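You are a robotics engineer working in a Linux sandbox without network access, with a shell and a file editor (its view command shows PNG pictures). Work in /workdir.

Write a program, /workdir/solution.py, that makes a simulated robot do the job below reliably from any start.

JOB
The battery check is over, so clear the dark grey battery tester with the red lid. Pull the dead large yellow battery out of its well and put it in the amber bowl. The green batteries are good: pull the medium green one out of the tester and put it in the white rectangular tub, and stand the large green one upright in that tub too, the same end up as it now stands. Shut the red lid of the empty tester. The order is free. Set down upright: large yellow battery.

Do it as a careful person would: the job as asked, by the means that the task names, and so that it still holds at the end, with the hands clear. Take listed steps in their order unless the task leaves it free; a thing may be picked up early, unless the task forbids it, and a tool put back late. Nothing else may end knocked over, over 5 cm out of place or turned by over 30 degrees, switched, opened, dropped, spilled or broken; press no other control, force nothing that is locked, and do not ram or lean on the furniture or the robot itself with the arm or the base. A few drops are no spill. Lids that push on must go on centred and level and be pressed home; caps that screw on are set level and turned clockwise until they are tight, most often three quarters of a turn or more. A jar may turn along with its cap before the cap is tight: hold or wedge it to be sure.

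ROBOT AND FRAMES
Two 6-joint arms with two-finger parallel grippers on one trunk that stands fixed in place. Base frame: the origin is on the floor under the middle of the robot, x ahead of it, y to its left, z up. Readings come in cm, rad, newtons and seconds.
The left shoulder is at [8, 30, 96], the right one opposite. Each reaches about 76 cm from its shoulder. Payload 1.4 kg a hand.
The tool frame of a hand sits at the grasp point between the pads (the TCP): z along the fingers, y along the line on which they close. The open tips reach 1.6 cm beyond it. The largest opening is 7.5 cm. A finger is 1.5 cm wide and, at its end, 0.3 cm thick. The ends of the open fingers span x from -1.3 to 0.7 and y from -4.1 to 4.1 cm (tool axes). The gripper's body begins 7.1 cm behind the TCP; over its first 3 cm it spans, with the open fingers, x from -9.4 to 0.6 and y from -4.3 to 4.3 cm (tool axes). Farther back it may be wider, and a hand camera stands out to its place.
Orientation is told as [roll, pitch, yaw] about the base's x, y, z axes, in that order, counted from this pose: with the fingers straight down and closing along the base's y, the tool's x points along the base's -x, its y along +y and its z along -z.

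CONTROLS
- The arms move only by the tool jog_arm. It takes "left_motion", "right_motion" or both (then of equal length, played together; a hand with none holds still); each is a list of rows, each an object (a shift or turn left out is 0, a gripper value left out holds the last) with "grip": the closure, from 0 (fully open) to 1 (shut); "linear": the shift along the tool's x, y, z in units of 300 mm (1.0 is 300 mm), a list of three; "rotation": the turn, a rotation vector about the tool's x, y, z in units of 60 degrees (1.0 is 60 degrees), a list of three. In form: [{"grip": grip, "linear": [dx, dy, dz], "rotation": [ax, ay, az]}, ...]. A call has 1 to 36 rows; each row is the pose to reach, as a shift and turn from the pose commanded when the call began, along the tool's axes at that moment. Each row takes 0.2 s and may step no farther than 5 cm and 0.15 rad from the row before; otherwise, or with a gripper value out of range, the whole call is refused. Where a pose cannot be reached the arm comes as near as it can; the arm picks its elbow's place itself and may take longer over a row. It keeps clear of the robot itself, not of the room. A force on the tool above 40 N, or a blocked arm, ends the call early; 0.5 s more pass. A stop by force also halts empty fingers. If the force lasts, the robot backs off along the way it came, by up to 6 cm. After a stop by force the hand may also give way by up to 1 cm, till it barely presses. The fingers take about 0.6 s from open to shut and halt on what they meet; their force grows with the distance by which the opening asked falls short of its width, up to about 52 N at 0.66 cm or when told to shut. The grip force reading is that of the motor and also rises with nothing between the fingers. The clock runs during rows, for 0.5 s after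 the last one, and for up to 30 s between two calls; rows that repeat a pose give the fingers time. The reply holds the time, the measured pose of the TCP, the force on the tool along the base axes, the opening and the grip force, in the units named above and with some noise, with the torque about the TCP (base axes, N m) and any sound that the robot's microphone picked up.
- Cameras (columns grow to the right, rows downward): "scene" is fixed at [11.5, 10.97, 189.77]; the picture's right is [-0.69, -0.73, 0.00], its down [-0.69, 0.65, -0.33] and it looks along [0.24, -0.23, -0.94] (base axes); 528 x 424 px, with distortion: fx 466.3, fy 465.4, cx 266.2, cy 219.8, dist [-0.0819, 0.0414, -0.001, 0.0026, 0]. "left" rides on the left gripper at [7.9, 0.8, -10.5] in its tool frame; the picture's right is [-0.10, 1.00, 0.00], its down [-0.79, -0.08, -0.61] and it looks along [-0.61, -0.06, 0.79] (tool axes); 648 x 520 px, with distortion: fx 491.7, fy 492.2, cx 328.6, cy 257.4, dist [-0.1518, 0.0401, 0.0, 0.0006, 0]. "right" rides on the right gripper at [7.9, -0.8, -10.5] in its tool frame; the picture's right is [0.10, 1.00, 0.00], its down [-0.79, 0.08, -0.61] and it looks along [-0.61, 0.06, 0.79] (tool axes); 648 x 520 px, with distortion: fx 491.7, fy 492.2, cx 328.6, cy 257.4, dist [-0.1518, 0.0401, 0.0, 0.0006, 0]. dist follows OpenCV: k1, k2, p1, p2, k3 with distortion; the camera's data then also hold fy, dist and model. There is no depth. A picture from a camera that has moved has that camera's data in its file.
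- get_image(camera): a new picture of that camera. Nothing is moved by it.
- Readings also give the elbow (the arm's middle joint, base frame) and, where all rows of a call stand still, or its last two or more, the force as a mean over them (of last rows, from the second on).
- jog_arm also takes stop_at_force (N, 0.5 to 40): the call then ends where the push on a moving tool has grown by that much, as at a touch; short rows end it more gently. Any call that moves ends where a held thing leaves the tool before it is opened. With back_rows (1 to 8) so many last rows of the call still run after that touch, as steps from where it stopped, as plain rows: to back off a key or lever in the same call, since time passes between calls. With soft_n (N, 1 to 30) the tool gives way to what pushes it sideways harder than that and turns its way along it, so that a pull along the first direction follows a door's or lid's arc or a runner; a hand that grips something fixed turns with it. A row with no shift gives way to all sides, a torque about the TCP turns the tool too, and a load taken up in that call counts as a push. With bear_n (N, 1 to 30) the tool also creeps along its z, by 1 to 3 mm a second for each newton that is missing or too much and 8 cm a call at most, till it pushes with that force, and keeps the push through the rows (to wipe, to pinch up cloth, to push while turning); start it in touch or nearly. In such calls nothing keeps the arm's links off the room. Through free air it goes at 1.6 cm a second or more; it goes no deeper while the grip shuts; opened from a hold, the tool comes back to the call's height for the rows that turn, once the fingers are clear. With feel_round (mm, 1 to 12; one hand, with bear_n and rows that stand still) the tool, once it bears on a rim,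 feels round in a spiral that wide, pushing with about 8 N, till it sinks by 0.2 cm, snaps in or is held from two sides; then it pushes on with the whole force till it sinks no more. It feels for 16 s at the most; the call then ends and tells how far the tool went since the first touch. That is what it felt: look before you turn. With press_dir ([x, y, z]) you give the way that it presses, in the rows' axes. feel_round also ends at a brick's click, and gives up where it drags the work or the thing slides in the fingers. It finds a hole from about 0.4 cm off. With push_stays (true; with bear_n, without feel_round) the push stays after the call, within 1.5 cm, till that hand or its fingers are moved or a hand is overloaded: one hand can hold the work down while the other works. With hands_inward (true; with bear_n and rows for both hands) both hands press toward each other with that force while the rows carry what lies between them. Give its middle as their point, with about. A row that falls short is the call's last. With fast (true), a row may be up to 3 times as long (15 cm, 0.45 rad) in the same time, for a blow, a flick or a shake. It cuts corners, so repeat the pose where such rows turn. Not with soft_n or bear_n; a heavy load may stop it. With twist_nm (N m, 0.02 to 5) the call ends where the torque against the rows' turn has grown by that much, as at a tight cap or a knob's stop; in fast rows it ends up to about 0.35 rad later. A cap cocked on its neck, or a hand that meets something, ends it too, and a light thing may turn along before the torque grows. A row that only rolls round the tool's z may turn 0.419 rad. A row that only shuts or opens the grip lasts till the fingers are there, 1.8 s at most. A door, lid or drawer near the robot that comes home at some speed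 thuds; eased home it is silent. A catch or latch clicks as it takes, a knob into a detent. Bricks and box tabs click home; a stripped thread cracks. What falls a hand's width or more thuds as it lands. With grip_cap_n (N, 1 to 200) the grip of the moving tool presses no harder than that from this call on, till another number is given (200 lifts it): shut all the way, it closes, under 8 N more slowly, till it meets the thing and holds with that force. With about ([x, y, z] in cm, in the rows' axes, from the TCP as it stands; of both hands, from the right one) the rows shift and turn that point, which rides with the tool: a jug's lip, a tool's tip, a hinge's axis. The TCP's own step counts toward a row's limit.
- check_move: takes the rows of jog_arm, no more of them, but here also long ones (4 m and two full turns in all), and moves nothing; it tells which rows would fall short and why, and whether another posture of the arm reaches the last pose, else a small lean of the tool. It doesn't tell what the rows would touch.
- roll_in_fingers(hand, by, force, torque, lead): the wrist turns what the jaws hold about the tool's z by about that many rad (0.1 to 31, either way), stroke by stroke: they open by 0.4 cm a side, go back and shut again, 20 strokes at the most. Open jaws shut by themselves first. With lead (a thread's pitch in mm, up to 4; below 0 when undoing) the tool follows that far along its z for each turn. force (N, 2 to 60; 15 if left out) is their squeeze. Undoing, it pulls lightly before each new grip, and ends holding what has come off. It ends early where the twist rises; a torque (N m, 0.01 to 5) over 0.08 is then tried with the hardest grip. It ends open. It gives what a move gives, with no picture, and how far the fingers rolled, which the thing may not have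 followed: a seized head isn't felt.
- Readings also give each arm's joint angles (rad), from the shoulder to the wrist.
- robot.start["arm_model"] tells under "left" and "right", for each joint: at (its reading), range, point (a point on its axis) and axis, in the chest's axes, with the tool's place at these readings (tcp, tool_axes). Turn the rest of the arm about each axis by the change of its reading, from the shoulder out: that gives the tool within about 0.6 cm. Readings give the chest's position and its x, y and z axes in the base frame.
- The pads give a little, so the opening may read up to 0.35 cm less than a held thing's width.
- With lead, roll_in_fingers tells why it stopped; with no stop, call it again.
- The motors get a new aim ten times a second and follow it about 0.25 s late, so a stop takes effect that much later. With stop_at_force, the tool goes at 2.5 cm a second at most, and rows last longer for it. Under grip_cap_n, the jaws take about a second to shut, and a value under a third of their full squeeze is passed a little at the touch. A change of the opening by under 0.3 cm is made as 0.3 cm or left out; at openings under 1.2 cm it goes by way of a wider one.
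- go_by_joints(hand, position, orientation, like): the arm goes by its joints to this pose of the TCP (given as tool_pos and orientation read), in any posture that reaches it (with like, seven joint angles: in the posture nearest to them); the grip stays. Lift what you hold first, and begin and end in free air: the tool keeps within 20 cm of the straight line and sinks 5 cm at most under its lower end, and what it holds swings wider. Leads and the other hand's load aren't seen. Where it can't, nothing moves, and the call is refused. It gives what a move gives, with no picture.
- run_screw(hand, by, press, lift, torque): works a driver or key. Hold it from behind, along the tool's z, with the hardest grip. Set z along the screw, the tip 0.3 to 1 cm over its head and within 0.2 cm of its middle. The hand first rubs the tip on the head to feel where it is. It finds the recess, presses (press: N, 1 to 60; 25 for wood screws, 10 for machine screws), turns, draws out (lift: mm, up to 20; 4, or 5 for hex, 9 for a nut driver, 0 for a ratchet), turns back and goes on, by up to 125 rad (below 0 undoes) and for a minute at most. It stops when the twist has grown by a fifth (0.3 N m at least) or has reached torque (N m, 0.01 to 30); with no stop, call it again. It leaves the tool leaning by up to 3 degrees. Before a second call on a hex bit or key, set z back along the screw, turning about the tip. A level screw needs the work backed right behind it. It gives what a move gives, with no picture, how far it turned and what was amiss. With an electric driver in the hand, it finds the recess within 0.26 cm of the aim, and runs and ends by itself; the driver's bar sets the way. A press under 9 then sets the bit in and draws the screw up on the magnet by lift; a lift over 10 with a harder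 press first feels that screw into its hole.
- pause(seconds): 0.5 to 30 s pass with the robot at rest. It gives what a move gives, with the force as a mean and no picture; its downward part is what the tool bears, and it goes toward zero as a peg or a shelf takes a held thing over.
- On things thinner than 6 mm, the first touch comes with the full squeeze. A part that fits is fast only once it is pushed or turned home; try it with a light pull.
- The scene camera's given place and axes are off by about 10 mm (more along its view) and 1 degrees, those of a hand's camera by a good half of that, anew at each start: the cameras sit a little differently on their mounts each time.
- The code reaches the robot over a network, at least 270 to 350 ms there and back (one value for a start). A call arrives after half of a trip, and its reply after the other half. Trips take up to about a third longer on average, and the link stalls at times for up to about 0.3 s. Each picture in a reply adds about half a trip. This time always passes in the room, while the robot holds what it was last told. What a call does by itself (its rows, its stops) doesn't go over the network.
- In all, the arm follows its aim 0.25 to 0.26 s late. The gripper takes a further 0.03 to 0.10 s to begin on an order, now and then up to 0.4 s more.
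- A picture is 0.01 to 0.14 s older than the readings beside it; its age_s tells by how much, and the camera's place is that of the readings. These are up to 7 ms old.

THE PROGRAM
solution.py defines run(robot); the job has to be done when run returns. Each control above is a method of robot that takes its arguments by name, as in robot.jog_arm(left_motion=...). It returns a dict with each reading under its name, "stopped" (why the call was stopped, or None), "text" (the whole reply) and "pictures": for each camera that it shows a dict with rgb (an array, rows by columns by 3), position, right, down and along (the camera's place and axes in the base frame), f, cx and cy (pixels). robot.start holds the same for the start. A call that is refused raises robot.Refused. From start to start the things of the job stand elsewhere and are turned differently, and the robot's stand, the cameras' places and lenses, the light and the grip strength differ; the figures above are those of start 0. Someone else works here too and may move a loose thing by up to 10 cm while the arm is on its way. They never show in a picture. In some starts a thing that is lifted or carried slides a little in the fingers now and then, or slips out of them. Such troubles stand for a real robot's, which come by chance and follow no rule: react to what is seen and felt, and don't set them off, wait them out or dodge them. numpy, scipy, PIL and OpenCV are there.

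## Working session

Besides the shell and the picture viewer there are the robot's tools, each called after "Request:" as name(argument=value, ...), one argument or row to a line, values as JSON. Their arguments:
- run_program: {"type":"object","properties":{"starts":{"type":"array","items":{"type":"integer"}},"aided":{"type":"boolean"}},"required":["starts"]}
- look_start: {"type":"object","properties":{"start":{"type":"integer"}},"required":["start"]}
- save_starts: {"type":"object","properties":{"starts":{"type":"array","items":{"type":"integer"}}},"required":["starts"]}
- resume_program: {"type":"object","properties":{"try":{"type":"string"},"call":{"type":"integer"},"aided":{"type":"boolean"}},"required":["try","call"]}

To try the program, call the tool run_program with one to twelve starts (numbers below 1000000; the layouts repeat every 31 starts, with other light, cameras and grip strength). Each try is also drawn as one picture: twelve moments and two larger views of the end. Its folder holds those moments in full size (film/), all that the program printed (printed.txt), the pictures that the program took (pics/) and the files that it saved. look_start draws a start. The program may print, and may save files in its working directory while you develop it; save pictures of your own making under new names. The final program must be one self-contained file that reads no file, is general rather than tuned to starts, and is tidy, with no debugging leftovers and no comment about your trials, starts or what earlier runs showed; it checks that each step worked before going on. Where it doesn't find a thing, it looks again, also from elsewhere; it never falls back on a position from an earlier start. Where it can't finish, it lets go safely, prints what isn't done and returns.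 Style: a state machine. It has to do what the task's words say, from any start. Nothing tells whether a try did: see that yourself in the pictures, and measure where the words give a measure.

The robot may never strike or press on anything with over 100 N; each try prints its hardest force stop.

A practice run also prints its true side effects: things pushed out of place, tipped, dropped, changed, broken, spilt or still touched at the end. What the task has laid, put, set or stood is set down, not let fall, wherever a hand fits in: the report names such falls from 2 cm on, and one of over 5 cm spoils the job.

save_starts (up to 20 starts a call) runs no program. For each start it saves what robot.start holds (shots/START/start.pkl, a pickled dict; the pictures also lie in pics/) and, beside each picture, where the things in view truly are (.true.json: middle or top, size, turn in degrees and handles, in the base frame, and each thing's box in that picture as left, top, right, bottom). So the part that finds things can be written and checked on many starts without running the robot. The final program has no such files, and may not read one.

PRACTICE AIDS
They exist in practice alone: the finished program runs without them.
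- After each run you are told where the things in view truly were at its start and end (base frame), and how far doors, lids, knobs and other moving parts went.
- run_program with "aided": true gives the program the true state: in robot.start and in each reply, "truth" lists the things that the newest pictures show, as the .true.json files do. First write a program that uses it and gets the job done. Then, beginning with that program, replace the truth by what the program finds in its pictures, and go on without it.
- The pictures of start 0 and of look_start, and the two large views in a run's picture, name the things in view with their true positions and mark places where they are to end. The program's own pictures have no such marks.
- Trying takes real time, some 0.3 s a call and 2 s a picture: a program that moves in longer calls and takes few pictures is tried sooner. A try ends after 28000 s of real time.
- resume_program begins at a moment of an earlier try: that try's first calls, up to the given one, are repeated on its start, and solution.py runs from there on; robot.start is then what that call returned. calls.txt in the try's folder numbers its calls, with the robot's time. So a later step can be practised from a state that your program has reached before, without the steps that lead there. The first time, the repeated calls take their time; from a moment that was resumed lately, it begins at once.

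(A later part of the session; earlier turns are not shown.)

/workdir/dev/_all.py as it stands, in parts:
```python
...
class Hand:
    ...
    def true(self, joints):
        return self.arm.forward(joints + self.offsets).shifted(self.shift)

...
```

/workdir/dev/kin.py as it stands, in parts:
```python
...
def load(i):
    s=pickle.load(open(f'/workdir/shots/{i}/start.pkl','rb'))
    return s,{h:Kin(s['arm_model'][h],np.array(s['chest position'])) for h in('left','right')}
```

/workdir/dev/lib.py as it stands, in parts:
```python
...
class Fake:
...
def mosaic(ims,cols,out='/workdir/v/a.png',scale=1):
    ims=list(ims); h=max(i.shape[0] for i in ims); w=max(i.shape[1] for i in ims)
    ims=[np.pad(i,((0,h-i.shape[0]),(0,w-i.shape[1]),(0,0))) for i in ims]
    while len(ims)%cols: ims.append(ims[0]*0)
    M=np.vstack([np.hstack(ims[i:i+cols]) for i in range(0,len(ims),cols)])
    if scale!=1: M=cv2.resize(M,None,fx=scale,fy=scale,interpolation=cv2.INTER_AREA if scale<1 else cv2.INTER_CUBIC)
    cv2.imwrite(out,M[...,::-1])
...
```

```bash
cd /workdir && cat src/70_job.py dev/stub.py dev/spy.py dev/lib.py
```

```text
# ---------------------------------------------------------------- the state machine

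class Job:
    """Each state is a method that does its step, checks it and returns the next state."""

    SETBACKS = 14

    def __init__(self, robot):
        self.hands = [Hand(robot, side) for side in ("left", "right")]
        self.scene, self.cells = Scene(robot), job_cells()
        self.tester = self.scene.tester
        self.planner = Planner(self.hands, self.scene, self.cells)
        self.hand = self.cell = self.grasp = self.place = self.held = None
        self.setbacks = 0

    def run(self):
        state = self.wake
        while state:
            try:
                state = state()
            except Setback as setback:
                print(f"{state.__name__}: {setback}")
                self.setbacks += 1
                state = None

    # ---- moves that the states share

    def park(self, hand):
        yaw = np.sign(hand.arm.base[1]) * 35 * DEG
        rest = Pose(hand.arm.base * [1, 1, 0] + 24 * heading(yaw) + (COUNTER + 17) * UP, tool_axes(yaw, 30 * DEG))
        if norm(hand.goal.p - rest.p) > 2:
            hand.swing(rest)

    def take(self, hand):
        """Make this the working hand, with the other one out of its way."""
        for other in self.hands:
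            if other is not hand:
                self.park(other)
        self.hand = hand

    def clear_of(self, pose):
        """A pose drawn back from this one and high enough to travel at."""
        back = -heading(self.hand.radial(pose.p))
        options = [pose.shifted(far * back + max(0, COUNTER + 15 - pose.p[2]) * UP) for far in range(3, 16, 2)]
        return next((option for option in options if self.hand.margin(option) > 1), options[-1])

    def travel(self, pose, opening=None):
        self.hand.swing(self.clear_of(pose), opening)
        self.hand.move(pose)
        self.hand.settle(0.3)

    def look_at(self, target, distance=17):
        """Bring the working hand to where its camera shows the target just under the fingertips."""
        hand, yaw = self.hand, self.hand.radial(target)
        for far in np.arange(distance, 50, 2.0):
            place = target * [1, 1, 0] - far * heading(yaw) + (COUNTER + 15.5) * UP
            tilt = np.arctan2(far + 13, place[2] + 3 - target[2]) - 26 * DEG
            pose = Pose(place, tool_axes(yaw, max(tilt, 30 * DEG)))
            if hand.margin(pose) > 1:
                hand.swing(pose, FULL_OPENING)
                return hand.look()
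        raise Setback("no pose to look from")

    def seat_cells(self, tester_pose):
        for cell in self.cells:
            if cell.in_well:
                cell.pose = level(tester_pose.outer(cell.well))

    def see_tester(self, view):
        """Update the tester and the batteries in it from a hand's picture."""
        model, known = self.tester.model(self.cells), self.tester.pose
        pose, found = fit([(view, model)], known, known.outer(Tester.MIDDLE), spread_of([1] * 3, [0.02, 0.02, 0.04]))
        if found < 0.6:
            pose, found = max((pose, found), sight_tester(view, model, known, 240), key=lambda pair: pair[1])
        if found < 0.5:
            raise Setback("the tester is not where it was")
        self.tester.pose = level(pose.outer(Tester.MIDDLE) - rot(bearing(pose.R[:, 0]) * UP) @ Tester.MIDDLE, bearing(pose.R[:, 0]))
        self.seat_cells(pose)

    def screen(self, view, cell):
        """Tell the view what may hide a part of this battery."""
        view.screens = [(Tub.WALLS, self.scene.tub.pose), (self.tester.model([]), self.tester.pose)]
        view.screens += [(other.model, other.pose) for other in self.cells if other is not cell and other.pose is not None]

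    def is_other(self, view, cell, place):
        """Whether what is seen at this place is rather another battery of the same colour."""
        for other in self.cells:
            if other is not cell and other.pose is not None and other.colour == cell.colour:
                seen, known = place - view.camera.p, other.pose.p - view.camera.p
                if norm(np.cross(unit(seen), known)) < 2.5 and norm(seen) > 0.7 * norm(known):
                    return True
        return False

    def spot_cell(self, view, cell):
        """Search a hand's picture for a battery that stands free. Gives its pose or None."""
        self.screen(view, cell)
        for pixel, area in blobs(view, cell.colour, 150)[:6]:
            middle = view.on_plane(pixel, COUNTER + cell.label / 2)
            if middle is None or norm(middle - self.tester.pose.p) > 60 or self.is_other(view, cell, middle):
                continue
            guess = level(middle + (cell.length - cell.label) / 2 * UP)
            if not 0.25 < area / (2 * cell.radius * cell.label * (view.focal[0] / norm(middle - view.camera.p)) ** 2) < 1.6:
                continue
            pose, found = sight_cell(view, cell, guess, [3, 3, 0.6], [0.02, 0.02, 0])
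            if found > 0.55 and abs(pose.p[2] - guess.p[2] - 0.2) < 1.3:
                return level(pose.p)
        return None

    def see_cell(self, view):
        """Update the battery that is worked on from a hand's picture."""
        cell = self.cell
        if cell.in_well:
            return self.see_tester(view)
        self.screen(view, cell)
        pose, found = sight_cell(view, cell, cell.pose, [1.5, 1.5, 0.7], [0.02, 0.02, 0])
        cell.pose = level(pose.p) if found > 0.55 else self.spot_cell(view, cell)
        if cell.pose is None:
            raise Setback(f"the {cell.name} is not where it was")

    def see_held(self, view):
        """Update how the battery sits in the fingers."""
        cell, hand = self.cell, self.hand
        if not -0.55 < hand.width - 2 * cell.radius < 0.25:
            raise Setback(f"the {cell.name} is not in the fingers")
        pose, found = sight_cell(view, cell, view.tool @ self.held, [0.7, 0.2, 0.7], [0.04, 0.15, 0.04], view.tool.R)
        if found > 0.45:
            self.held = view.tool.inverse() @ pose

    # ---- states

    def wake(self):
        for hand in self.hands:
            if hand.goal.p[2] < COUNTER + 7:
                hand.move(hand.goal.shifted((COUNTER + 7 - hand.goal.p[2]) * UP))
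            self.park(hand)
        return self.survey

    def survey(self):
        self.scene.survey()
        self.seat_cells(self.tester.pose)
        return self.calibrate

    def calibrate(self):
        for hand in self.hands:
            if not hand.calibrated:
                self.take(hand)
                view = self.look_at(self.tester.pose.outer(Tester.MIDDLE))
                hand.grip(4.2)
                hand.mount, found = fit_mount(hand, [view, hand.look()])
                if found < 0.45:
                    raise Setback("the fingers were not found in the picture")
                view.place()
                seen, found = sight_tester(view, self.tester.model(self.cells), self.tester.pose, 200)
                if found < 0.55:
                    raise Setback("the tester was not found in the picture")
                hand.calibrate(view, seen, self.tester.pose)
                view.place()
                for cell in self.cells:
                    if cell.pose is None:
                        cell.pose = self.spot_cell(view, cell)
        return self.choose

    def choose(self):
        """Loose batteries come first, since they may stand in the way of those in the tester."""
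        todo = [cell for cell in self.cells if not cell.done]
        if not todo:
            return self.shut_lid
        todo = [cell for cell in todo if not cell.in_well][:1] or todo
        self.cell = todo[0]
        if self.cell.pose is None:
            return self.search
        plans = [(cell, plan) for cell in todo for plan in [self.planner.plan(cell)] if plan]
        if not plans:
            raise Setback(f"no hand can reach the {self.cell.name}")
        self.cell, (self.grasp, self.place) = min(plans, key=lambda pair: pair[1][0].cost)
        self.take(self.grasp.hand)
        return self.aim

    def search(self):
        cell = self.cell
        for x, y in ((-18, -8), (-18, 8), (-10, -20), (-10, 20), (-20, -24), (-20, 24)):
            target = self.tester.pose.p + [x, y, 2]
            self.take(min(self.hands, key=lambda hand: abs(norm(hand.arm.base - target) - 48)))
            cell.pose = self.spot_cell(self.look_at(target, 14), cell)
            if cell.pose is not None:
                return self.choose
        raise Setback(f"the {cell.name} was not found")

    def aim(self):
        """Look at the battery from close by; plan anew if it is not where it was thought to be."""
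        cell, (_, hand, tilt, yaw) = self.cell, self.grasp
        planned = cell.pose.p
        self.travel(self.planner.approach(cell, yaw, tilt)[0], FULL_OPENING)
        self.see_cell(hand.look())
        if norm(cell.pose.p - planned) > 2:
            hand.move(self.clear_of(hand.goal))
            return self.choose
        return self.reach

    def reach(self):
        cell, (_, hand, tilt, yaw) = self.cell, self.grasp
        before = self.planner.approach(cell, yaw, tilt)[1]
        hand.move(before.shifted(UP - heading(yaw)), opening=self.planner.opening(cell))
        for _ in range(4):
            hand.move(before, pace=0.6)
            hand.settle()
            planned = cell.pose.p
            self.see_cell(hand.look())
            if norm(cell.pose.p - planned) > 2:
                raise Setback(f"the {cell.name} has moved")
            _, before, grip = self.planner.approach(cell, yaw, tilt)
            off = hand.pose.p - before.p
            if abs(off @ grip.R[:, 1]) < 0.2 and abs(off[2]) < 0.4:
                break
        hand.move(grip, pace=0.5)
        hand.settle(0.25)
        return self.close

    def close(self):
        cell, hand = self.cell, self.hand
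        self.held = hand.pose.inverse() @ cell.pose
        hand.grip(0)
        self.see_held(hand.look())
        return self.lift

    def lift(self):
        cell, hand = self.cell, self.hand
        hand.move(hand.goal.shifted(3 * UP), pace=0.5)
        hand.settle(0.4)
        self.see_held(hand.look())
        cell.in_well = False
        return self.carry

    def set_down_pose(self):
        """The tool's pose that stands the held battery upright on its spot."""
        cell, axes = self.cell, tool_axes(self.place.yaw, self.grasp.tilt)
        axes = rot(np.cross(axes @ self.held.R[:, 2], UP)) @ axes
        return Pose(self.place.spot + cell.length / 2 * UP - axes @ self.held.p, axes)

    def carry(self):
        hand, planner = self.hand, self.planner
        start, down = hand.goal, self.set_down_pose()
        over = down.shifted(5.5 * UP)
        away = Pose(start.p * [1, 1, 0] - 4 * heading(self.grasp.yaw) + over.p[2] * UP, start.R)
        hand.move(away, over)
        hand.settle(0.4)
        self.see_held(hand.look())
        return self.lower

    def lower(self):
        hand, down = self.hand, self.set_down_pose()
        hand.move(down.shifted(1.5 * UP), pace=1.0)
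        hand.settle(0.25)
        for _ in range(8):
            high = hand.pose.p[2]
            hand.move(hand.goal.shifted(-0.7 * UP), pace=0.35)
            if high - hand.pose.p[2] < 0.25 and hand.pose.p[2] - hand.goal.p[2] > 0.9:
                return self.release
        raise Setback("the battery met no floor")

    def release(self):
        cell, hand = self.cell, self.hand
        cell.pose = level((hand.pose @ self.held).p)
        hand.move(hand.goal.shifted(0.5 * (hand.pose.p[2] - hand.goal.p[2]) * UP))
        hand.grip(2 * cell.radius + 1.8)
        self.held = None
        hand.move(hand.goal.shifted(5 * UP - 1.5 * heading(self.place.yaw)), pace=1.0)
        hand.move(self.clear_of(hand.goal), opening=FULL_OPENING)
        self.see_cell(self.look_at(cell.pose.p, 11))
        cell.done = self.place.final
        return self.choose

    def shut_lid(self):
        tester = self.tester
        self.take(min(self.hands, key=lambda hand: norm(hand.arm.base - tester.pose.p)))
        hand, square = self.hand, bearing(tester.pose.R[:, 0])
        yaw = square + 0.6 * wrap(hand.radial(tester.pose.p) - square)

        def on_tab(angle, tilt, above):
            axes = tool_axes(yaw, tilt)
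            tab = tester.pose.outer(Tester.HINGE + 6.17 * np.array([-np.cos(angle), 0, np.sin(angle)]))
            return Pose(tab - axes @ [0.65, 0, 0.3] + above * UP, axes)

        tilt = next(tilt for tilt in np.arange(45, 90, 3) * DEG if hand.margin(on_tab(tester.lid, tilt, 2)) > 1)
        self.travel(on_tab(tester.lid, tilt, 2).shifted(-8 * heading(yaw)), FULL_OPENING)
        self.see_tester(hand.look())
        hand.move(on_tab(tester.lid, tilt, 2), opening=0)
        hand.settle(0.3)
        last = min(tilt, 55 * DEG)
        hand.move(*[on_tab(share * tester.lid, last + share * (tilt - last), -0.8) for share in np.linspace(1, 0, 11)], pace=0.6)
        hand.look()
        for _ in range(3):
            hand.move(hand.goal.shifted(-UP - 0.4 * heading(yaw)), pace=0.5)
            hand.look()
        hand.move(hand.goal.shifted(8 * UP))
        hand.move(self.clear_of(hand.goal).shifted(-6 * heading(yaw)), opening=FULL_OPENING)
        hand.look()
        self.park(hand)
        return None


def run(robot):
    Job(robot).run()
class Scene:
    def __init__(s,robot):
        s.robot=robot; s.tester,s.tub,s.bowl=Tester(),Tub(),Bowl()
    def survey(s,truth=None):
        for t in truth or s.robot.get_image(camera='scene')['truth']:
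            if t['name']=='battery tester lid': s.tester.pose=level(np.r_[t['pivot'][:2],COUNTER])
            if t['name']=='battery tub': s.tub.pose=level(np.r_[t['centre'][:2],COUNTER],t['yaw']*DEG)
            if t['name']=='amber bowl': s.bowl.pose=level(np.r_[t['centre'][:2],COUNTER])
    def is_counter(s,p): return p[0]>s.tester.pose.p[0]-19.5


# ======== dev harness
import pickle, os, traceback
np.set_printoptions(precision=2, suppress=True, linewidth=200)
_LOG=[]; _N=[0]
def note(*a): print(*a, file=open('log.txt','a'))
class Spy:
    def __init__(s,r): s.r=r; s.start=r.start; s.Refused=r.Refused; s.truth=r.start.get('truth'); s.clock=0; s.seen=set()
    def __getattr__(s,name):
        def call(**kw):
            rep=getattr(s.r,name)(**kw); _LOG.append((name,{k:v for k,v in kw.items() if 'motion' not in k},rep))
            if rep.get('truth'): s.truth=rep['truth']
            if name=='get_image':
                T=[f"{t['name'].split()[0 if t['name'].endswith('y') else -1]}{t['centre']}"+(f"t{t['tilt']}" if t.get('tilt') else '')+(f"a{t['now']}" if 'now' in t else '') for t in rep.get('truth') or [] if 'batter' in t['name'] or 'bowl' in t['name']]
                T=[t for t in T if t not in s.seen]; s.seen|=set(T)
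                note(f"[{len(_LOG)}] pic {kw['camera']}",' '.join(sorted(T)))
            else:
                n='left' if 'left_motion' in kw else 'right'; s.clock=rep['clock']
                extra=[l for l in rep['text'].split('\n') if not l.startswith(('left_','right_','chest','clock')) and 'joints allow' not in l and l.strip()]
                note(f"[{len(_LOG)}] {n[0]} t={rep['clock']:.0f} n={len(kw.get(n+'_motion',[]))} read={np.array(rep[n+'_tool_pos'])} F={np.array(rep[n+'_ft_force'])} w={rep[n+'_width']} gf={rep[n+'_finger_force']}",rep['stopped'] or '',extra or '')
            return rep
        return call
def _overlay(view,items,txt=''):
    im=(255*(view.picture['rgb']/255.)**0.7).astype(np.uint8)
    for model,pose in items:
        for u in trace(view,model,pose)[1]:
            if np.abs(u).max()<3000: cv2.circle(im,tuple((u*16).astype(int)),16,(0,255,255),-1,cv2.LINE_AA,4)
    if isinstance(view,HandView): im=np.ascontiguousarray(im[::-1,::-1])
    cv2.putText(im,txt,(5,im.shape[0]-10),0,0.8,(255,0,255),2)
    _N[0]+=1; cv2.imwrite(f'o{len(_LOG):03d}_{_N[0]:03d}.jpg',im[...,::-1])
_fit=fit; _Q=[0]
def _show(view,model,P,f):
    _overlay(view,[(model,P)],f'{len(_LOG)} f={f:.2f}'); note(f"     fit {P.p} up={P.R[:,2]} f={f:.2f}",f"tool {view.tool.inner(P.p)}" if hasattr(view,'tool') and norm(view.tool.p-P.p)<4 else '')
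def fit(sights,*a,**k):
    P,f=_fit(sights,*a,**k)
    if not _Q[0]: _show(*sights[0],P,f)
    return P,f
_sc=sight_cell
def sight_cell(view,cell,*a,**k):
    _Q[0]=1; P,f=_sc(view,cell,*a,**k); _Q[0]=0; _show(view,cell.model,P,f); return P,f
def _wrap(name):
    f=getattr(Job,name)
    def g(self):
        note(f"== {name}",self.cell.name if self.cell else '',*( [f"{self.grasp.hand.side} tilt {self.grasp.tilt/DEG:.0f} yaw {self.grasp.yaw/DEG:.0f} c{self.grasp.cost:.1f} place {self.place.spot} {self.place.yaw/DEG:.0f} c{self.place.cost:.1f} {self.place.final}"] if name=='aim' else []))
        try: return f(self)
        except Setback as e: note('!! SETBACK',name,e); raise
    g.__name__=name; setattr(Job,name,g)
import inspect,re
_src=open('/workdir/src/70_job.py').read().split('# ---- states')[1]
for _n in re.findall(r'    def (\w+)\(self\):',_src):
    if not _n.endswith('pose'): _wrap(_n)
_run=run
def run(robot):
    try: _run(Spy(robot))
    finally: pickle.dump((robot.start,_LOG),open('log.pkl','wb'))
import glob,pickle,sys,os,json,time
src=''.join(open(f).read() for f in sorted(glob.glob('/workdir/src/[0-8]*.py')))
exec(compile(src,'/workdir/dev/_all.py','exec')); open('/workdir/dev/_all.py','w').write(src)
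np.set_printoptions(precision=2,suppress=True,linewidth=200)
class Fake:
    class Refused(Exception): pass
    def __init__(s,st): s.start=pickle.load(open(f'/workdir/shots/{st%31}/start.pkl','rb')) if isinstance(st,int) else st
def mosaic(ims,cols,out='/workdir/v/a.png',scale=1):
    ims=list(ims); h=max(i.shape[0] for i in ims); w=max(i.shape[1] for i in ims)
    ims=[np.pad(i,((0,h-i.shape[0]),(0,w-i.shape[1]),(0,0))) for i in ims]
    while len(ims)%cols: ims.append(ims[0]*0)
    M=np.vstack([np.hstack(ims[i:i+cols]) for i in range(0,len(ims),cols)])
    if scale!=1: M=cv2.resize(M,None,fx=scale,fy=scale,interpolation=cv2.INTER_AREA if scale<1 else cv2.INTER_CUBIC)
    cv2.imwrite(out,M[...,::-1])
def overlay(view,items,txt='',gamma=0.7):
    im=(255*(view.picture['rgb']/255.)**gamma).astype(np.uint8)
    for model,pose in items:
        for u in trace(view,model,pose)[1]:
            if np.abs(u).max()<3000: cv2.circle(im,tuple((u*16).astype(int)),16,(0,255,255),-1,cv2.LINE_AA,4)
    if isinstance(view,HandView): im=np.ascontiguousarray(im[::-1,::-1])
    cv2.putText(im,txt,(5,im.shape[0]-10),0,0.7,(255,0,255),2)
    return im
```

```bash
cd /workdir && cat dev/e9.py dev/t4.py dev/t5.py ov.py; cat shots/0/pics/000_scene.true.json | head -c 3500; ls runs; ls shots/0 shots/0/pics
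```

```text
def jac(A,q):
    P=A.forward(q); return np.array([(A.forward(q+1e-5*e).p-P.p)/1e-5/100 for e in np.eye(6)]).T
def run(robot):
    S=pickle.load(open('/workdir/runs/010_start0/log.pkl','rb'))[0]; now=robot.start
    class R2:
        start=S; Refused=robot.Refused; jog_arm=staticmethod(robot.jog_arm); get_image=staticmethod(robot.get_image)
    H=Hand(R2,'right'); H.reply=now; H.resync(); q0=H.joints.copy(); p0=H.pose.p; P0=H.pose
    K=np.array([80,80,80,12,12,12.]); J=jac(H.arm,q0); a=heading(H.radial(p0))
    for lean,Fs,hold in ((0,[4,8,12,16,20,24,28],3),(0,[4,8,12,16,20,24],0),(15,[4,8,12,16,19,22],4),(25,[4,8,12,16,20,24,27],4)):
        d=-np.cos(lean*DEG)*UP+np.sin(lean*DEG)*a; H.FRICTION=np.zeros(6)
        path=[q0+J.T@(F*d)/K for F in Fs+[Fs[-1]]*hold]; C=H.arm.forward(path[-1])
        note('lean',lean,'errs',[(round(norm(H.arm.forward(q).p-p0),1),round(norm(rotvec(H.arm.forward(q).R@P0.R.T)),2)) for q in path[:len(Fs)]])
        try:
            H.play(path); note('  drift',H.pose.p-p0,H.reply.get('right_mean force')); H.play(path[:len(Fs)][::-1]+[q0])
        except Setback as e: note(e,H.reply.get('right_mean force')); H.play([q0]*2)
        H.look()
    H.move(H.goal.shifted(5*UP)); H.look()
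from lib import *
exec(open('stub.py').read())
for st in range(20):
    rb=Fake(st); T=json.load(open(f'/workdir/shots/{st}/pics/000_scene.true.json'))['things']
    S=Scene(rb); S.survey(T); cells=job_cells(); hands=[Hand(rb,s) for s in('left','right')]
    cells[0].pose=level([t for t in T if t['name']=='large battery' and t['foot_top_z'][0]<92][0]['centre'])
    for c in cells[1:]: c.pose=level(S.tester.pose.outer(c.well))
    P=Planner(hands,S,cells); out=f'{st:2d} {S.tester.pose.p[:2]}'; t=time.time()
    for n in range(6):
        todo=[c for c in cells if not c.done]
        if not todo: break
        if not todo[0].in_well: todo=todo[:1]
        plans=[(c,P.plan(c)) for c in todo]; plans=[p for p in plans if p[1]]
        if not plans: out+=' NONE'; break
        c,(g,p)=min(plans,key=lambda a:a[1][0].cost+a[1][1].cost*0)
        out+=f" | {c.name[0]+c.colour[0]} {g.hand.side[0]} t{g.tilt/DEG:.0f} y{g.yaw/DEG:.0f} {g.cost:.1f} {'>' if p.final else 'RELAY'+str(p.spot[:2]-S.tester.pose.p[:2])} y{p.yaw/DEG:.0f} {p.cost:.1f}"
        c.in_well=False; c.pose=level(p.spot+c.length/2*UP); c.done=p.final
    print(out,f'{time.time()-t:.1f}s')
from lib import *
cells=job_cells(); T=Tester(); G=cells[0]
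if len(sys.argv)>1: G=Cell('g','green',float(sys.argv[1]),6.1,float(sys.argv[2]),None,'tub',True)
ims=[];E=[]; rng=np.random.default_rng(0)
for st in (0,2,5,7,9,13,14,16):
    LOG,_=pickle.load(open(f'/workdir/runs/006_start{st}/log.pkl','rb')); rb=Fake(st)
    for side in('left','right'):
        H=Hand(rb,side); V=[]
        for e in LOG:
            if e['cam']!=side: continue
            H.reply=e['last']; pic=e['reply']['pictures'][side]
            v=HandView(pic,H,H.arm.inverse(camera_pose(pic)@H.told_mount.inverse())[0]); v.tag=e['tag']; V.append(v)
            piv=[t for t in e['reply']['truth'] if 'lid' in t['name'] and 'tester' in t['name']]
            if piv: K=level(np.array(piv[0]['pivot'])-[0,0,7.7])
            v.g=[t['centre'] for t in e['reply']['truth'] if t['name']=='large battery' and t['foot_top_z'][0]<92]
        if not V: continue
        H.mount,f=fit_mount(H,V[:2])
        v=[v for v in V if v.tag=='far'][0]; v.place(); P,f=sight_tester(v,T.model(cells),K,200); H.calibrate(v,P,K)
        for v in V:
            v.place()
            if not v.g or v.width<5: continue
            g=level(v.g[0])
            if not v.sees(g.p[None]+[[0,0,-2],[0,0,1]]).all(): continue
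            P,f=sight_cell(v,G,g.shifted(rng.normal(size=3)*[.8,.8,.4]),[3,3,3],[.02,.02,0])
            ray=g.p-v.camera.p; d=norm(ray); E.append((d,norm(P.p-v.camera.p)/d))
            print(st,side[0],v.tag,f'd={d:.0f} err',P.p-g.p,f'scale {E[-1][1]:.3f} f={f:.2f}')
            u=v.project(P.p).astype(int); im=overlay(v,[(G.model,P)])[::-1,::-1]; r=int(2200/d)
            ims.append(cv2.resize(cv2.getRectSubPix(np.ascontiguousarray(im),(2*r,2*r),tuple(map(float,u))),(220,220))[::-1,::-1])
print(np.median(E,0)); mosaic(ims[:21],7)
import sys,glob,cv2,numpy as np
d=glob.glob('/workdir/runs/'+sys.argv[1])[0]; fs=sorted(glob.glob(d+'/o*.jpg'))
if len(sys.argv)>2: fs=[f for a in sys.argv[2].split(',') for f in fs if int(a.split('-')[0])<=int(f.split('/o')[-1][:3])<=int(a.split('-')[-1])]
cols=int(sys.argv[3]) if len(sys.argv)>3 else 4
ims=[cv2.resize(cv2.imread(f),(648,520)) for f in fs]
while len(ims)%cols: ims.append(ims[0]*0)
M=np.vstack([np.hstack(ims[i:i+cols]) for i in range(0,len(ims),cols)]); s=min(1,1500/M.shape[1])
cv2.imwrite('/workdir/v/a.png',cv2.resize(M,None,fx=s,fy=s,interpolation=cv2.INTER_AREA))
{"time_s": 0.0, "things": [{"name": "large battery", "centre": [52.0, -6.6, 95.6], "size": [3.3, 3.2, 6.1], "yaw": -90.0, "tilt": 0, "foot_top_z": [92.6, 98.7], "box": [187, 168, 206, 191]}, {"name": "amber bowl", "centre": [51.6, 9.9, 93.6], "size": [20.0, 19.0, 4.5], "yaw": -72.0, "tilt": 0, "foot_top_z": [91.4, 95.9], "box": [87, 186, 185, 282]}, {"name": "medium battery", "centre": [52.0, -10.8, 96.2], "size": [2.6, 2.5, 5.0], "yaw": -90.0, "tilt": 0, "foot_top_z": [93.7, 98.7], "box": [204, 158, 218, 176]}, {"name": "battery tub", "centre": [44.2, -32.2, 93.4], "size": [20.0, 14.0, 4.0], "yaw": -9.0, "tilt": 0, "foot_top_z": [91.4, 95.4], "box": [258, 88, 359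, 188]}, {"name": "large battery", "centre": [39.8, -19.0, 94.4], "size": [3.3, 3.2, 6.1], "yaw": 147.0, "tilt": 0, "foot_top_z": [91.4, 97.5], "box": [271, 172, 287, 197]}, {"name": "battery tester lid", "centre": [55.4, -10.0, 101.3], "handles": [[56.1, -10.0, 104.6]], "moves": "turns", "axis": [0.0, 1.0, 0.0], "pivot": [55.0, -10.0, 99.1], "now": 100.0, "shut_open": [0.0, 100.0], "box": [171, 126, 218, 172]}, {"name": "led candle", "centre": [59.1, 27.4, 99.4], "size": [5.4, 5.4, 16.1], "yaw": 10.0, "tilt": 0, "foot_top_z": [91.4, 107.5], "box": [6, 233, 69, 282]}, {"name": "bunch of bananas", "centre": [62.6, 46.3, 108.7], "size": [16.7, 10.6, 19.4], "yaw": -90.0, "tilt": 2, "foot_top_z": [98.8, 118.7]}, {"name": "led candle", "centre": [60.6, -37.7, 99.3], "size": [5.4, 5.4, 15.8], "yaw": 60.0, "tilt": 0, "foot_top_z": [91.4, 107.2], "box": [263, 29, 289, 93]}, {"name": "banana stand", "centre": [65.1, 45.7, 106.5], "size": [17.0, 18.2, 30.1], "yaw": -90.0, "tilt": 0, "foot_top_z": [91.4, 121.5], "box": [-9, 273, 7, 338]}, {"name": "headlamp switch", "centre": [46.7, -79.0, 98.2], "moves": "slides", "axis": [0.0, 0.0, -1.0], "now": -0.0, "shut_open": [0.0, 0.2], "box": [434, 3, 441, 8]}, {"name": "headlamp head", "centre": [46.0, -78.9, 95.0], "handles": [[44.5, -78.8, 93.9]], "moves": "turns", "axis": [-0.1, -0.99, 0.0], "pivot": [47.3, -79.1, 92.8], "now": 0.0, "shut_open": [0.0, 60.0], "box": [421, -1, 455, 20]}, {"name": "bunch of bananas", "centre": [62.8, -62.6, 107.7], "size": [23.9, 9.2, 22.8], "yaw": -90.0, "tilt": 0, "foot_top_z": [96.3, 119.1], "box": [301, -4, 358, 33]}, {"name": "headlamp", "centre": [50.4, -79.4, 95.8], "size": [7.2, 8.6, 8.8], "yaw": -96.0, "tilt": 0, "foot_top_z": [91.4, 100.2], "box": [400, -4, 444, 20]}]}002_start1
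003_start1
004_start1
005_start1
006_start0
006_start13
006_start14
006_start16
006_start2
006_start5
006_start7
006_start9
007_start2
007_start5
007_start7
008_start0
008_start5
009_start0
009_start3
010_start0
011_start0
012_start0
013_start0
shots/0:
pics
start.pkl

shots/0/pics:
000_left.json
000_left.png
000_left.true.json
000_right.json
000_right.png
000_right.true.json
000_scene.json
000_scene.png
000_scene.true.json
```

```bash
cd /workdir && cat > dev/s1.py <<'E'
exec(open('/workdir/dev/lib.py').read())
ims=[]
for s in range(int(sys.argv[1]),int(sys.argv[2])):
    im=Fake(s).start['pictures']['scene']['rgb'].copy()
    cv2.putText(im,str(s),(5,20),0,0.7,(255,0,255),2); ims.append(im)
mosaic(ims,3)
E
python3 dev/s1.py 0 9
```

```text
(no output)
```

View /workdir/v/a.png

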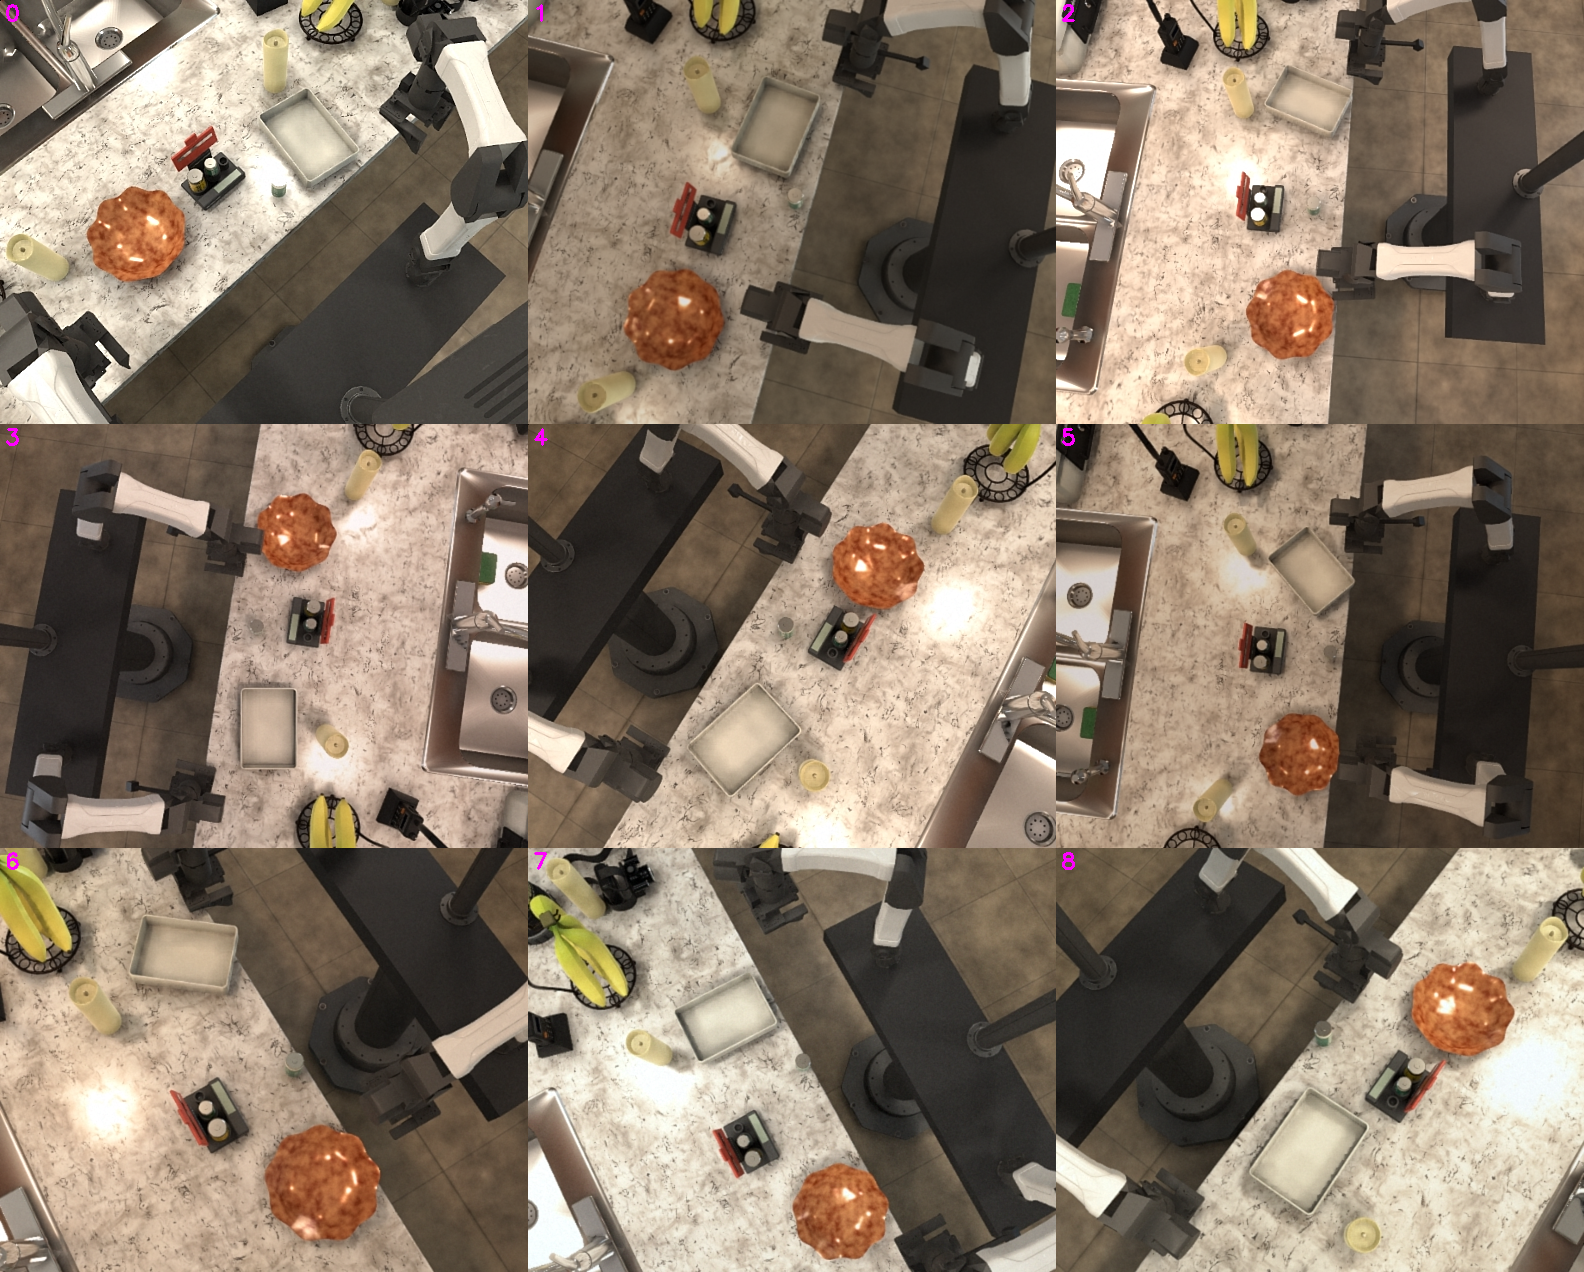

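```bash
cd /workdir && cat > dev/s2.py <<'E'
exec(open('/workdir/dev/lib.py').read())
for st in range(20):
    T=json.load(open(f'/workdir/shots/{st}/pics/000_scene.true.json'))['things']
    piv=np.array([t for t in T if t['name']=='battery tester lid'][0]['pivot'])
    g=lambda n:[t for t in T if t['name']==n and t['foot_top_z'][0]<92][0]
    p=Fake(st).start['pictures']['scene']
    print(st,piv[:2],'tub',(np.array(g('battery tub')['centre'])-piv)[:2],g('battery tub')['yaw'],g('battery tub')['size'],'bowl',(np.array(g('amber bowl')['centre'])-piv)[:2],g('amber bowl')['size'],'g',(np.array(g('large battery')['centre'])-piv)[:2],'cam',np.round(p['position']))
E
python3 dev/s2.py; python3 dev/s1.py 9 20; python3 -c "
import pickle;s=pickle.load(open('/workdir/shots/0/start.pkl','rb'));print(s['arm_model']['left']); print(s.keys())"
```

```text
0 [ 55. -10.] tub [-10.8 -22.2] -9.0 [20.0, 14.0, 4.0] bowl [-3.4 19.9] [20.0, 19.0, 4.5] g [-15.2  -9. ] cam [ 12.  11. 190.]
1 [70. 15.] tub [-11.4 -25.3] 84.0 [20.0, 14.0, 4.0] bowl [-3.1 21.1] [20.0, 19.0, 4.5] g [-20.1 -10. ] cam [ 42.  30. 194.]
2 [70. 15.] tub [-12.  -30.6] -20.0 [20.0, 14.0, 4.0] bowl [-13.   25.9] [20.0, 19.0, 4.5] g [-16.  -1.] cam [ 50.  43. 195.]
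3 [70. 15.] tub [ -9.2 -27.8] -81.0 [20.0, 14.0, 4.0] bowl [-10.  22.] [20.0, 19.0, 4.5] g [-16.   -3.3] cam [ 57.   2. 197.]
4 [70. 15.] tub [ -9.8 -28.8] 73.0 [20.0, 14.0, 4.0] bowl [-4.1 18.1] [20.0, 19.0, 4.5] g [-14.4  -4.1] cam [ 70. -12. 193.]
5 [70.  5.] tub [-12.8 -22. ] 136.0 [20.0, 14.0, 4.0] bowl [-15.3  25. ] [20.0, 19.0, 4.5] g [-20.   -1.1] cam [ 52.  11. 195.]
6 [70. 15.] tub [-14.5 -32. ] -39.0 [20.0, 14.0, 4.0] bowl [-14.3  20.9] [20.0, 19.0, 4.5] g [-21.4  -0.5] cam [ 66.  35. 192.]
7 [60. -5.] tub [-11.8 -27.5] 180.0 [20.0, 14.0, 4.0] bowl [-14.   22.2] [20.0, 19.0, 4.5] g [-22.3 -10. ] cam [ 45.  -3. 196.]
8 [70. 15.] tub [-10.5 -20.4] 92.0 [20.0, 14.0, 4.0] bowl [-2.3 19.8] [20.0, 19.0, 4.5] g [-21.8  -0.2] cam [ 71. -15. 193.]
9 [60.  5.] tub [-12.7 -21.2] 117.0 [20.0, 14.0, 4.0] bowl [-15.9  27.8] [20.0, 19.0, 4.5] g [-18.6   4.5] cam [  6.  11. 190.]
10 [70. 15.] tub [-12.5 -20.2] -85.0 [20.0, 14.0, 4.0] bowl [-14.3  24.6] [20.0, 19.0, 4.5] g [-15.6   3.2] cam [ 30.  16. 197.]
11 [55.  0.] tub [-12.3 -32.5] 20.0 [20.0, 14.0, 4.0] bowl [-9.9 21. ] [20.0, 19.0, 4.5] g [ -4.4 -12.3] cam [ 46. -19. 197.]
12 [70. 15.] tub [-10.1 -26.5] 116.0 [20.0, 14.0, 4.0] bowl [-10.2  21.2] [20.0, 19.0, 4.5] g [-16.6   1.3] cam [ 30.  18. 195.]
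13 [ 70. -15.] tub [-10.7 -23.1] 66.0 [20.0, 14.0, 4.0] bowl [-11.1  33.9] [20.0, 19.0, 4.5] g [-22.  -6.] cam [ 59. -30. 198.]
14 [70. -5.] tub [-18.  -21.8] -91.0 [20.0, 14.0, 4.0] bowl [-14.6  26.3] [20.0, 19.0, 4.5] g [-22.4  -3.9] cam [ 50.  30. 187.]
15 [70. 15.] tub [-12.5 -28.4] 123.0 [20.0, 14.0, 4.0] bowl [-4.6 19.7] [20.0, 19.0, 4.5] g [-19.7 -12.6] cam [ 54.  29. 194.]
16 [55. 10.] tub [-16.4 -30.2] 111.0 [20.0, 14.0, 4.0] bowl [-5.6 22. ] [20.0, 19.0, 4.5] g [-11.8  -1. ] cam [ 50. -18. 200.]
17 [55.  0.] tub [-13.  -29.1] 96.0 [20.0, 14.0, 4.0] bowl [-16.1  27.3] [20.0, 19.0, 4.5] g [ -7.  -13.2] cam [ 40. -12. 202.]
18 [60.  5.] tub [-17.2 -22.9] -86.0 [20.0, 14.0, 4.0] bowl [-2.9 18.2] [20.0, 19.0, 4.5] g [-14.6  -2.3] cam [ 15.  -4. 191.]
19 [70. 15.] tub [-12.6 -31.7] 96.0 [20.0, 14.0, 4.0] bowl [-4.9 19.1] [20.0, 19.0, 4.5] g [-15.9  -8.4] cam [ 43.  -9. 195.]
{'at': [-0.00105, 0.08465, 0.0, 1.52629, 1.52646, 1.57673, -0.00436], 'range': [[-2.58309, 3.01942], [-1.53589, 2.05949], [0.0, 0.0], [0.03491, 3.05433], [-1.53589, 1.53589], [0.03491, 3.10669], [-2.05949, 2.05949]], 'point': [[6.0, 30.0, -4.09], [8.0, 30.0, 0.0], [8.0, 30.0, 0.0], [10.23, 30.0, 26.31], [34.96, 30.03, 31.32], [38.94, 30.03, 23.93], [35.0, 30.05, 20.39]], 'axis': [[0.0, 0.0, -1.0], [-0.001, 1.0, 0.0], [0.0, 0.0, 0.0], [-0.001, 1.0, 0.0], [-0.001, 1.0, 0.0], [1.0, 0.001, 0.0041], [-0.0041, -0.006, 1.0]], 'slides': [False, False, False, False, False, False, False], 'tcp': [30.65, 30.14, 7.27], 'tool_axes': [[-1.0, 0.0034, -0.0041], [0.0034, 1.0, 0.006], [0.0041, 0.006, -1.0]]}
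dict_keys(['stopped', 'text', 'clock', 'left_tool_pos', 'left_orientation', 'left_ft_force', 'left_moment', 'left_width', 'left_finger_force', 'left_joint angles', 'left_elbow', 'right_tool_pos', 'right_orientation', 'right_ft_force', 'right_moment', 'right_width', 'right_finger_force', 'right_joint angles', 'right_elbow', 'chest position', 'chest axes', 'pictures', 'arm_model'])
```

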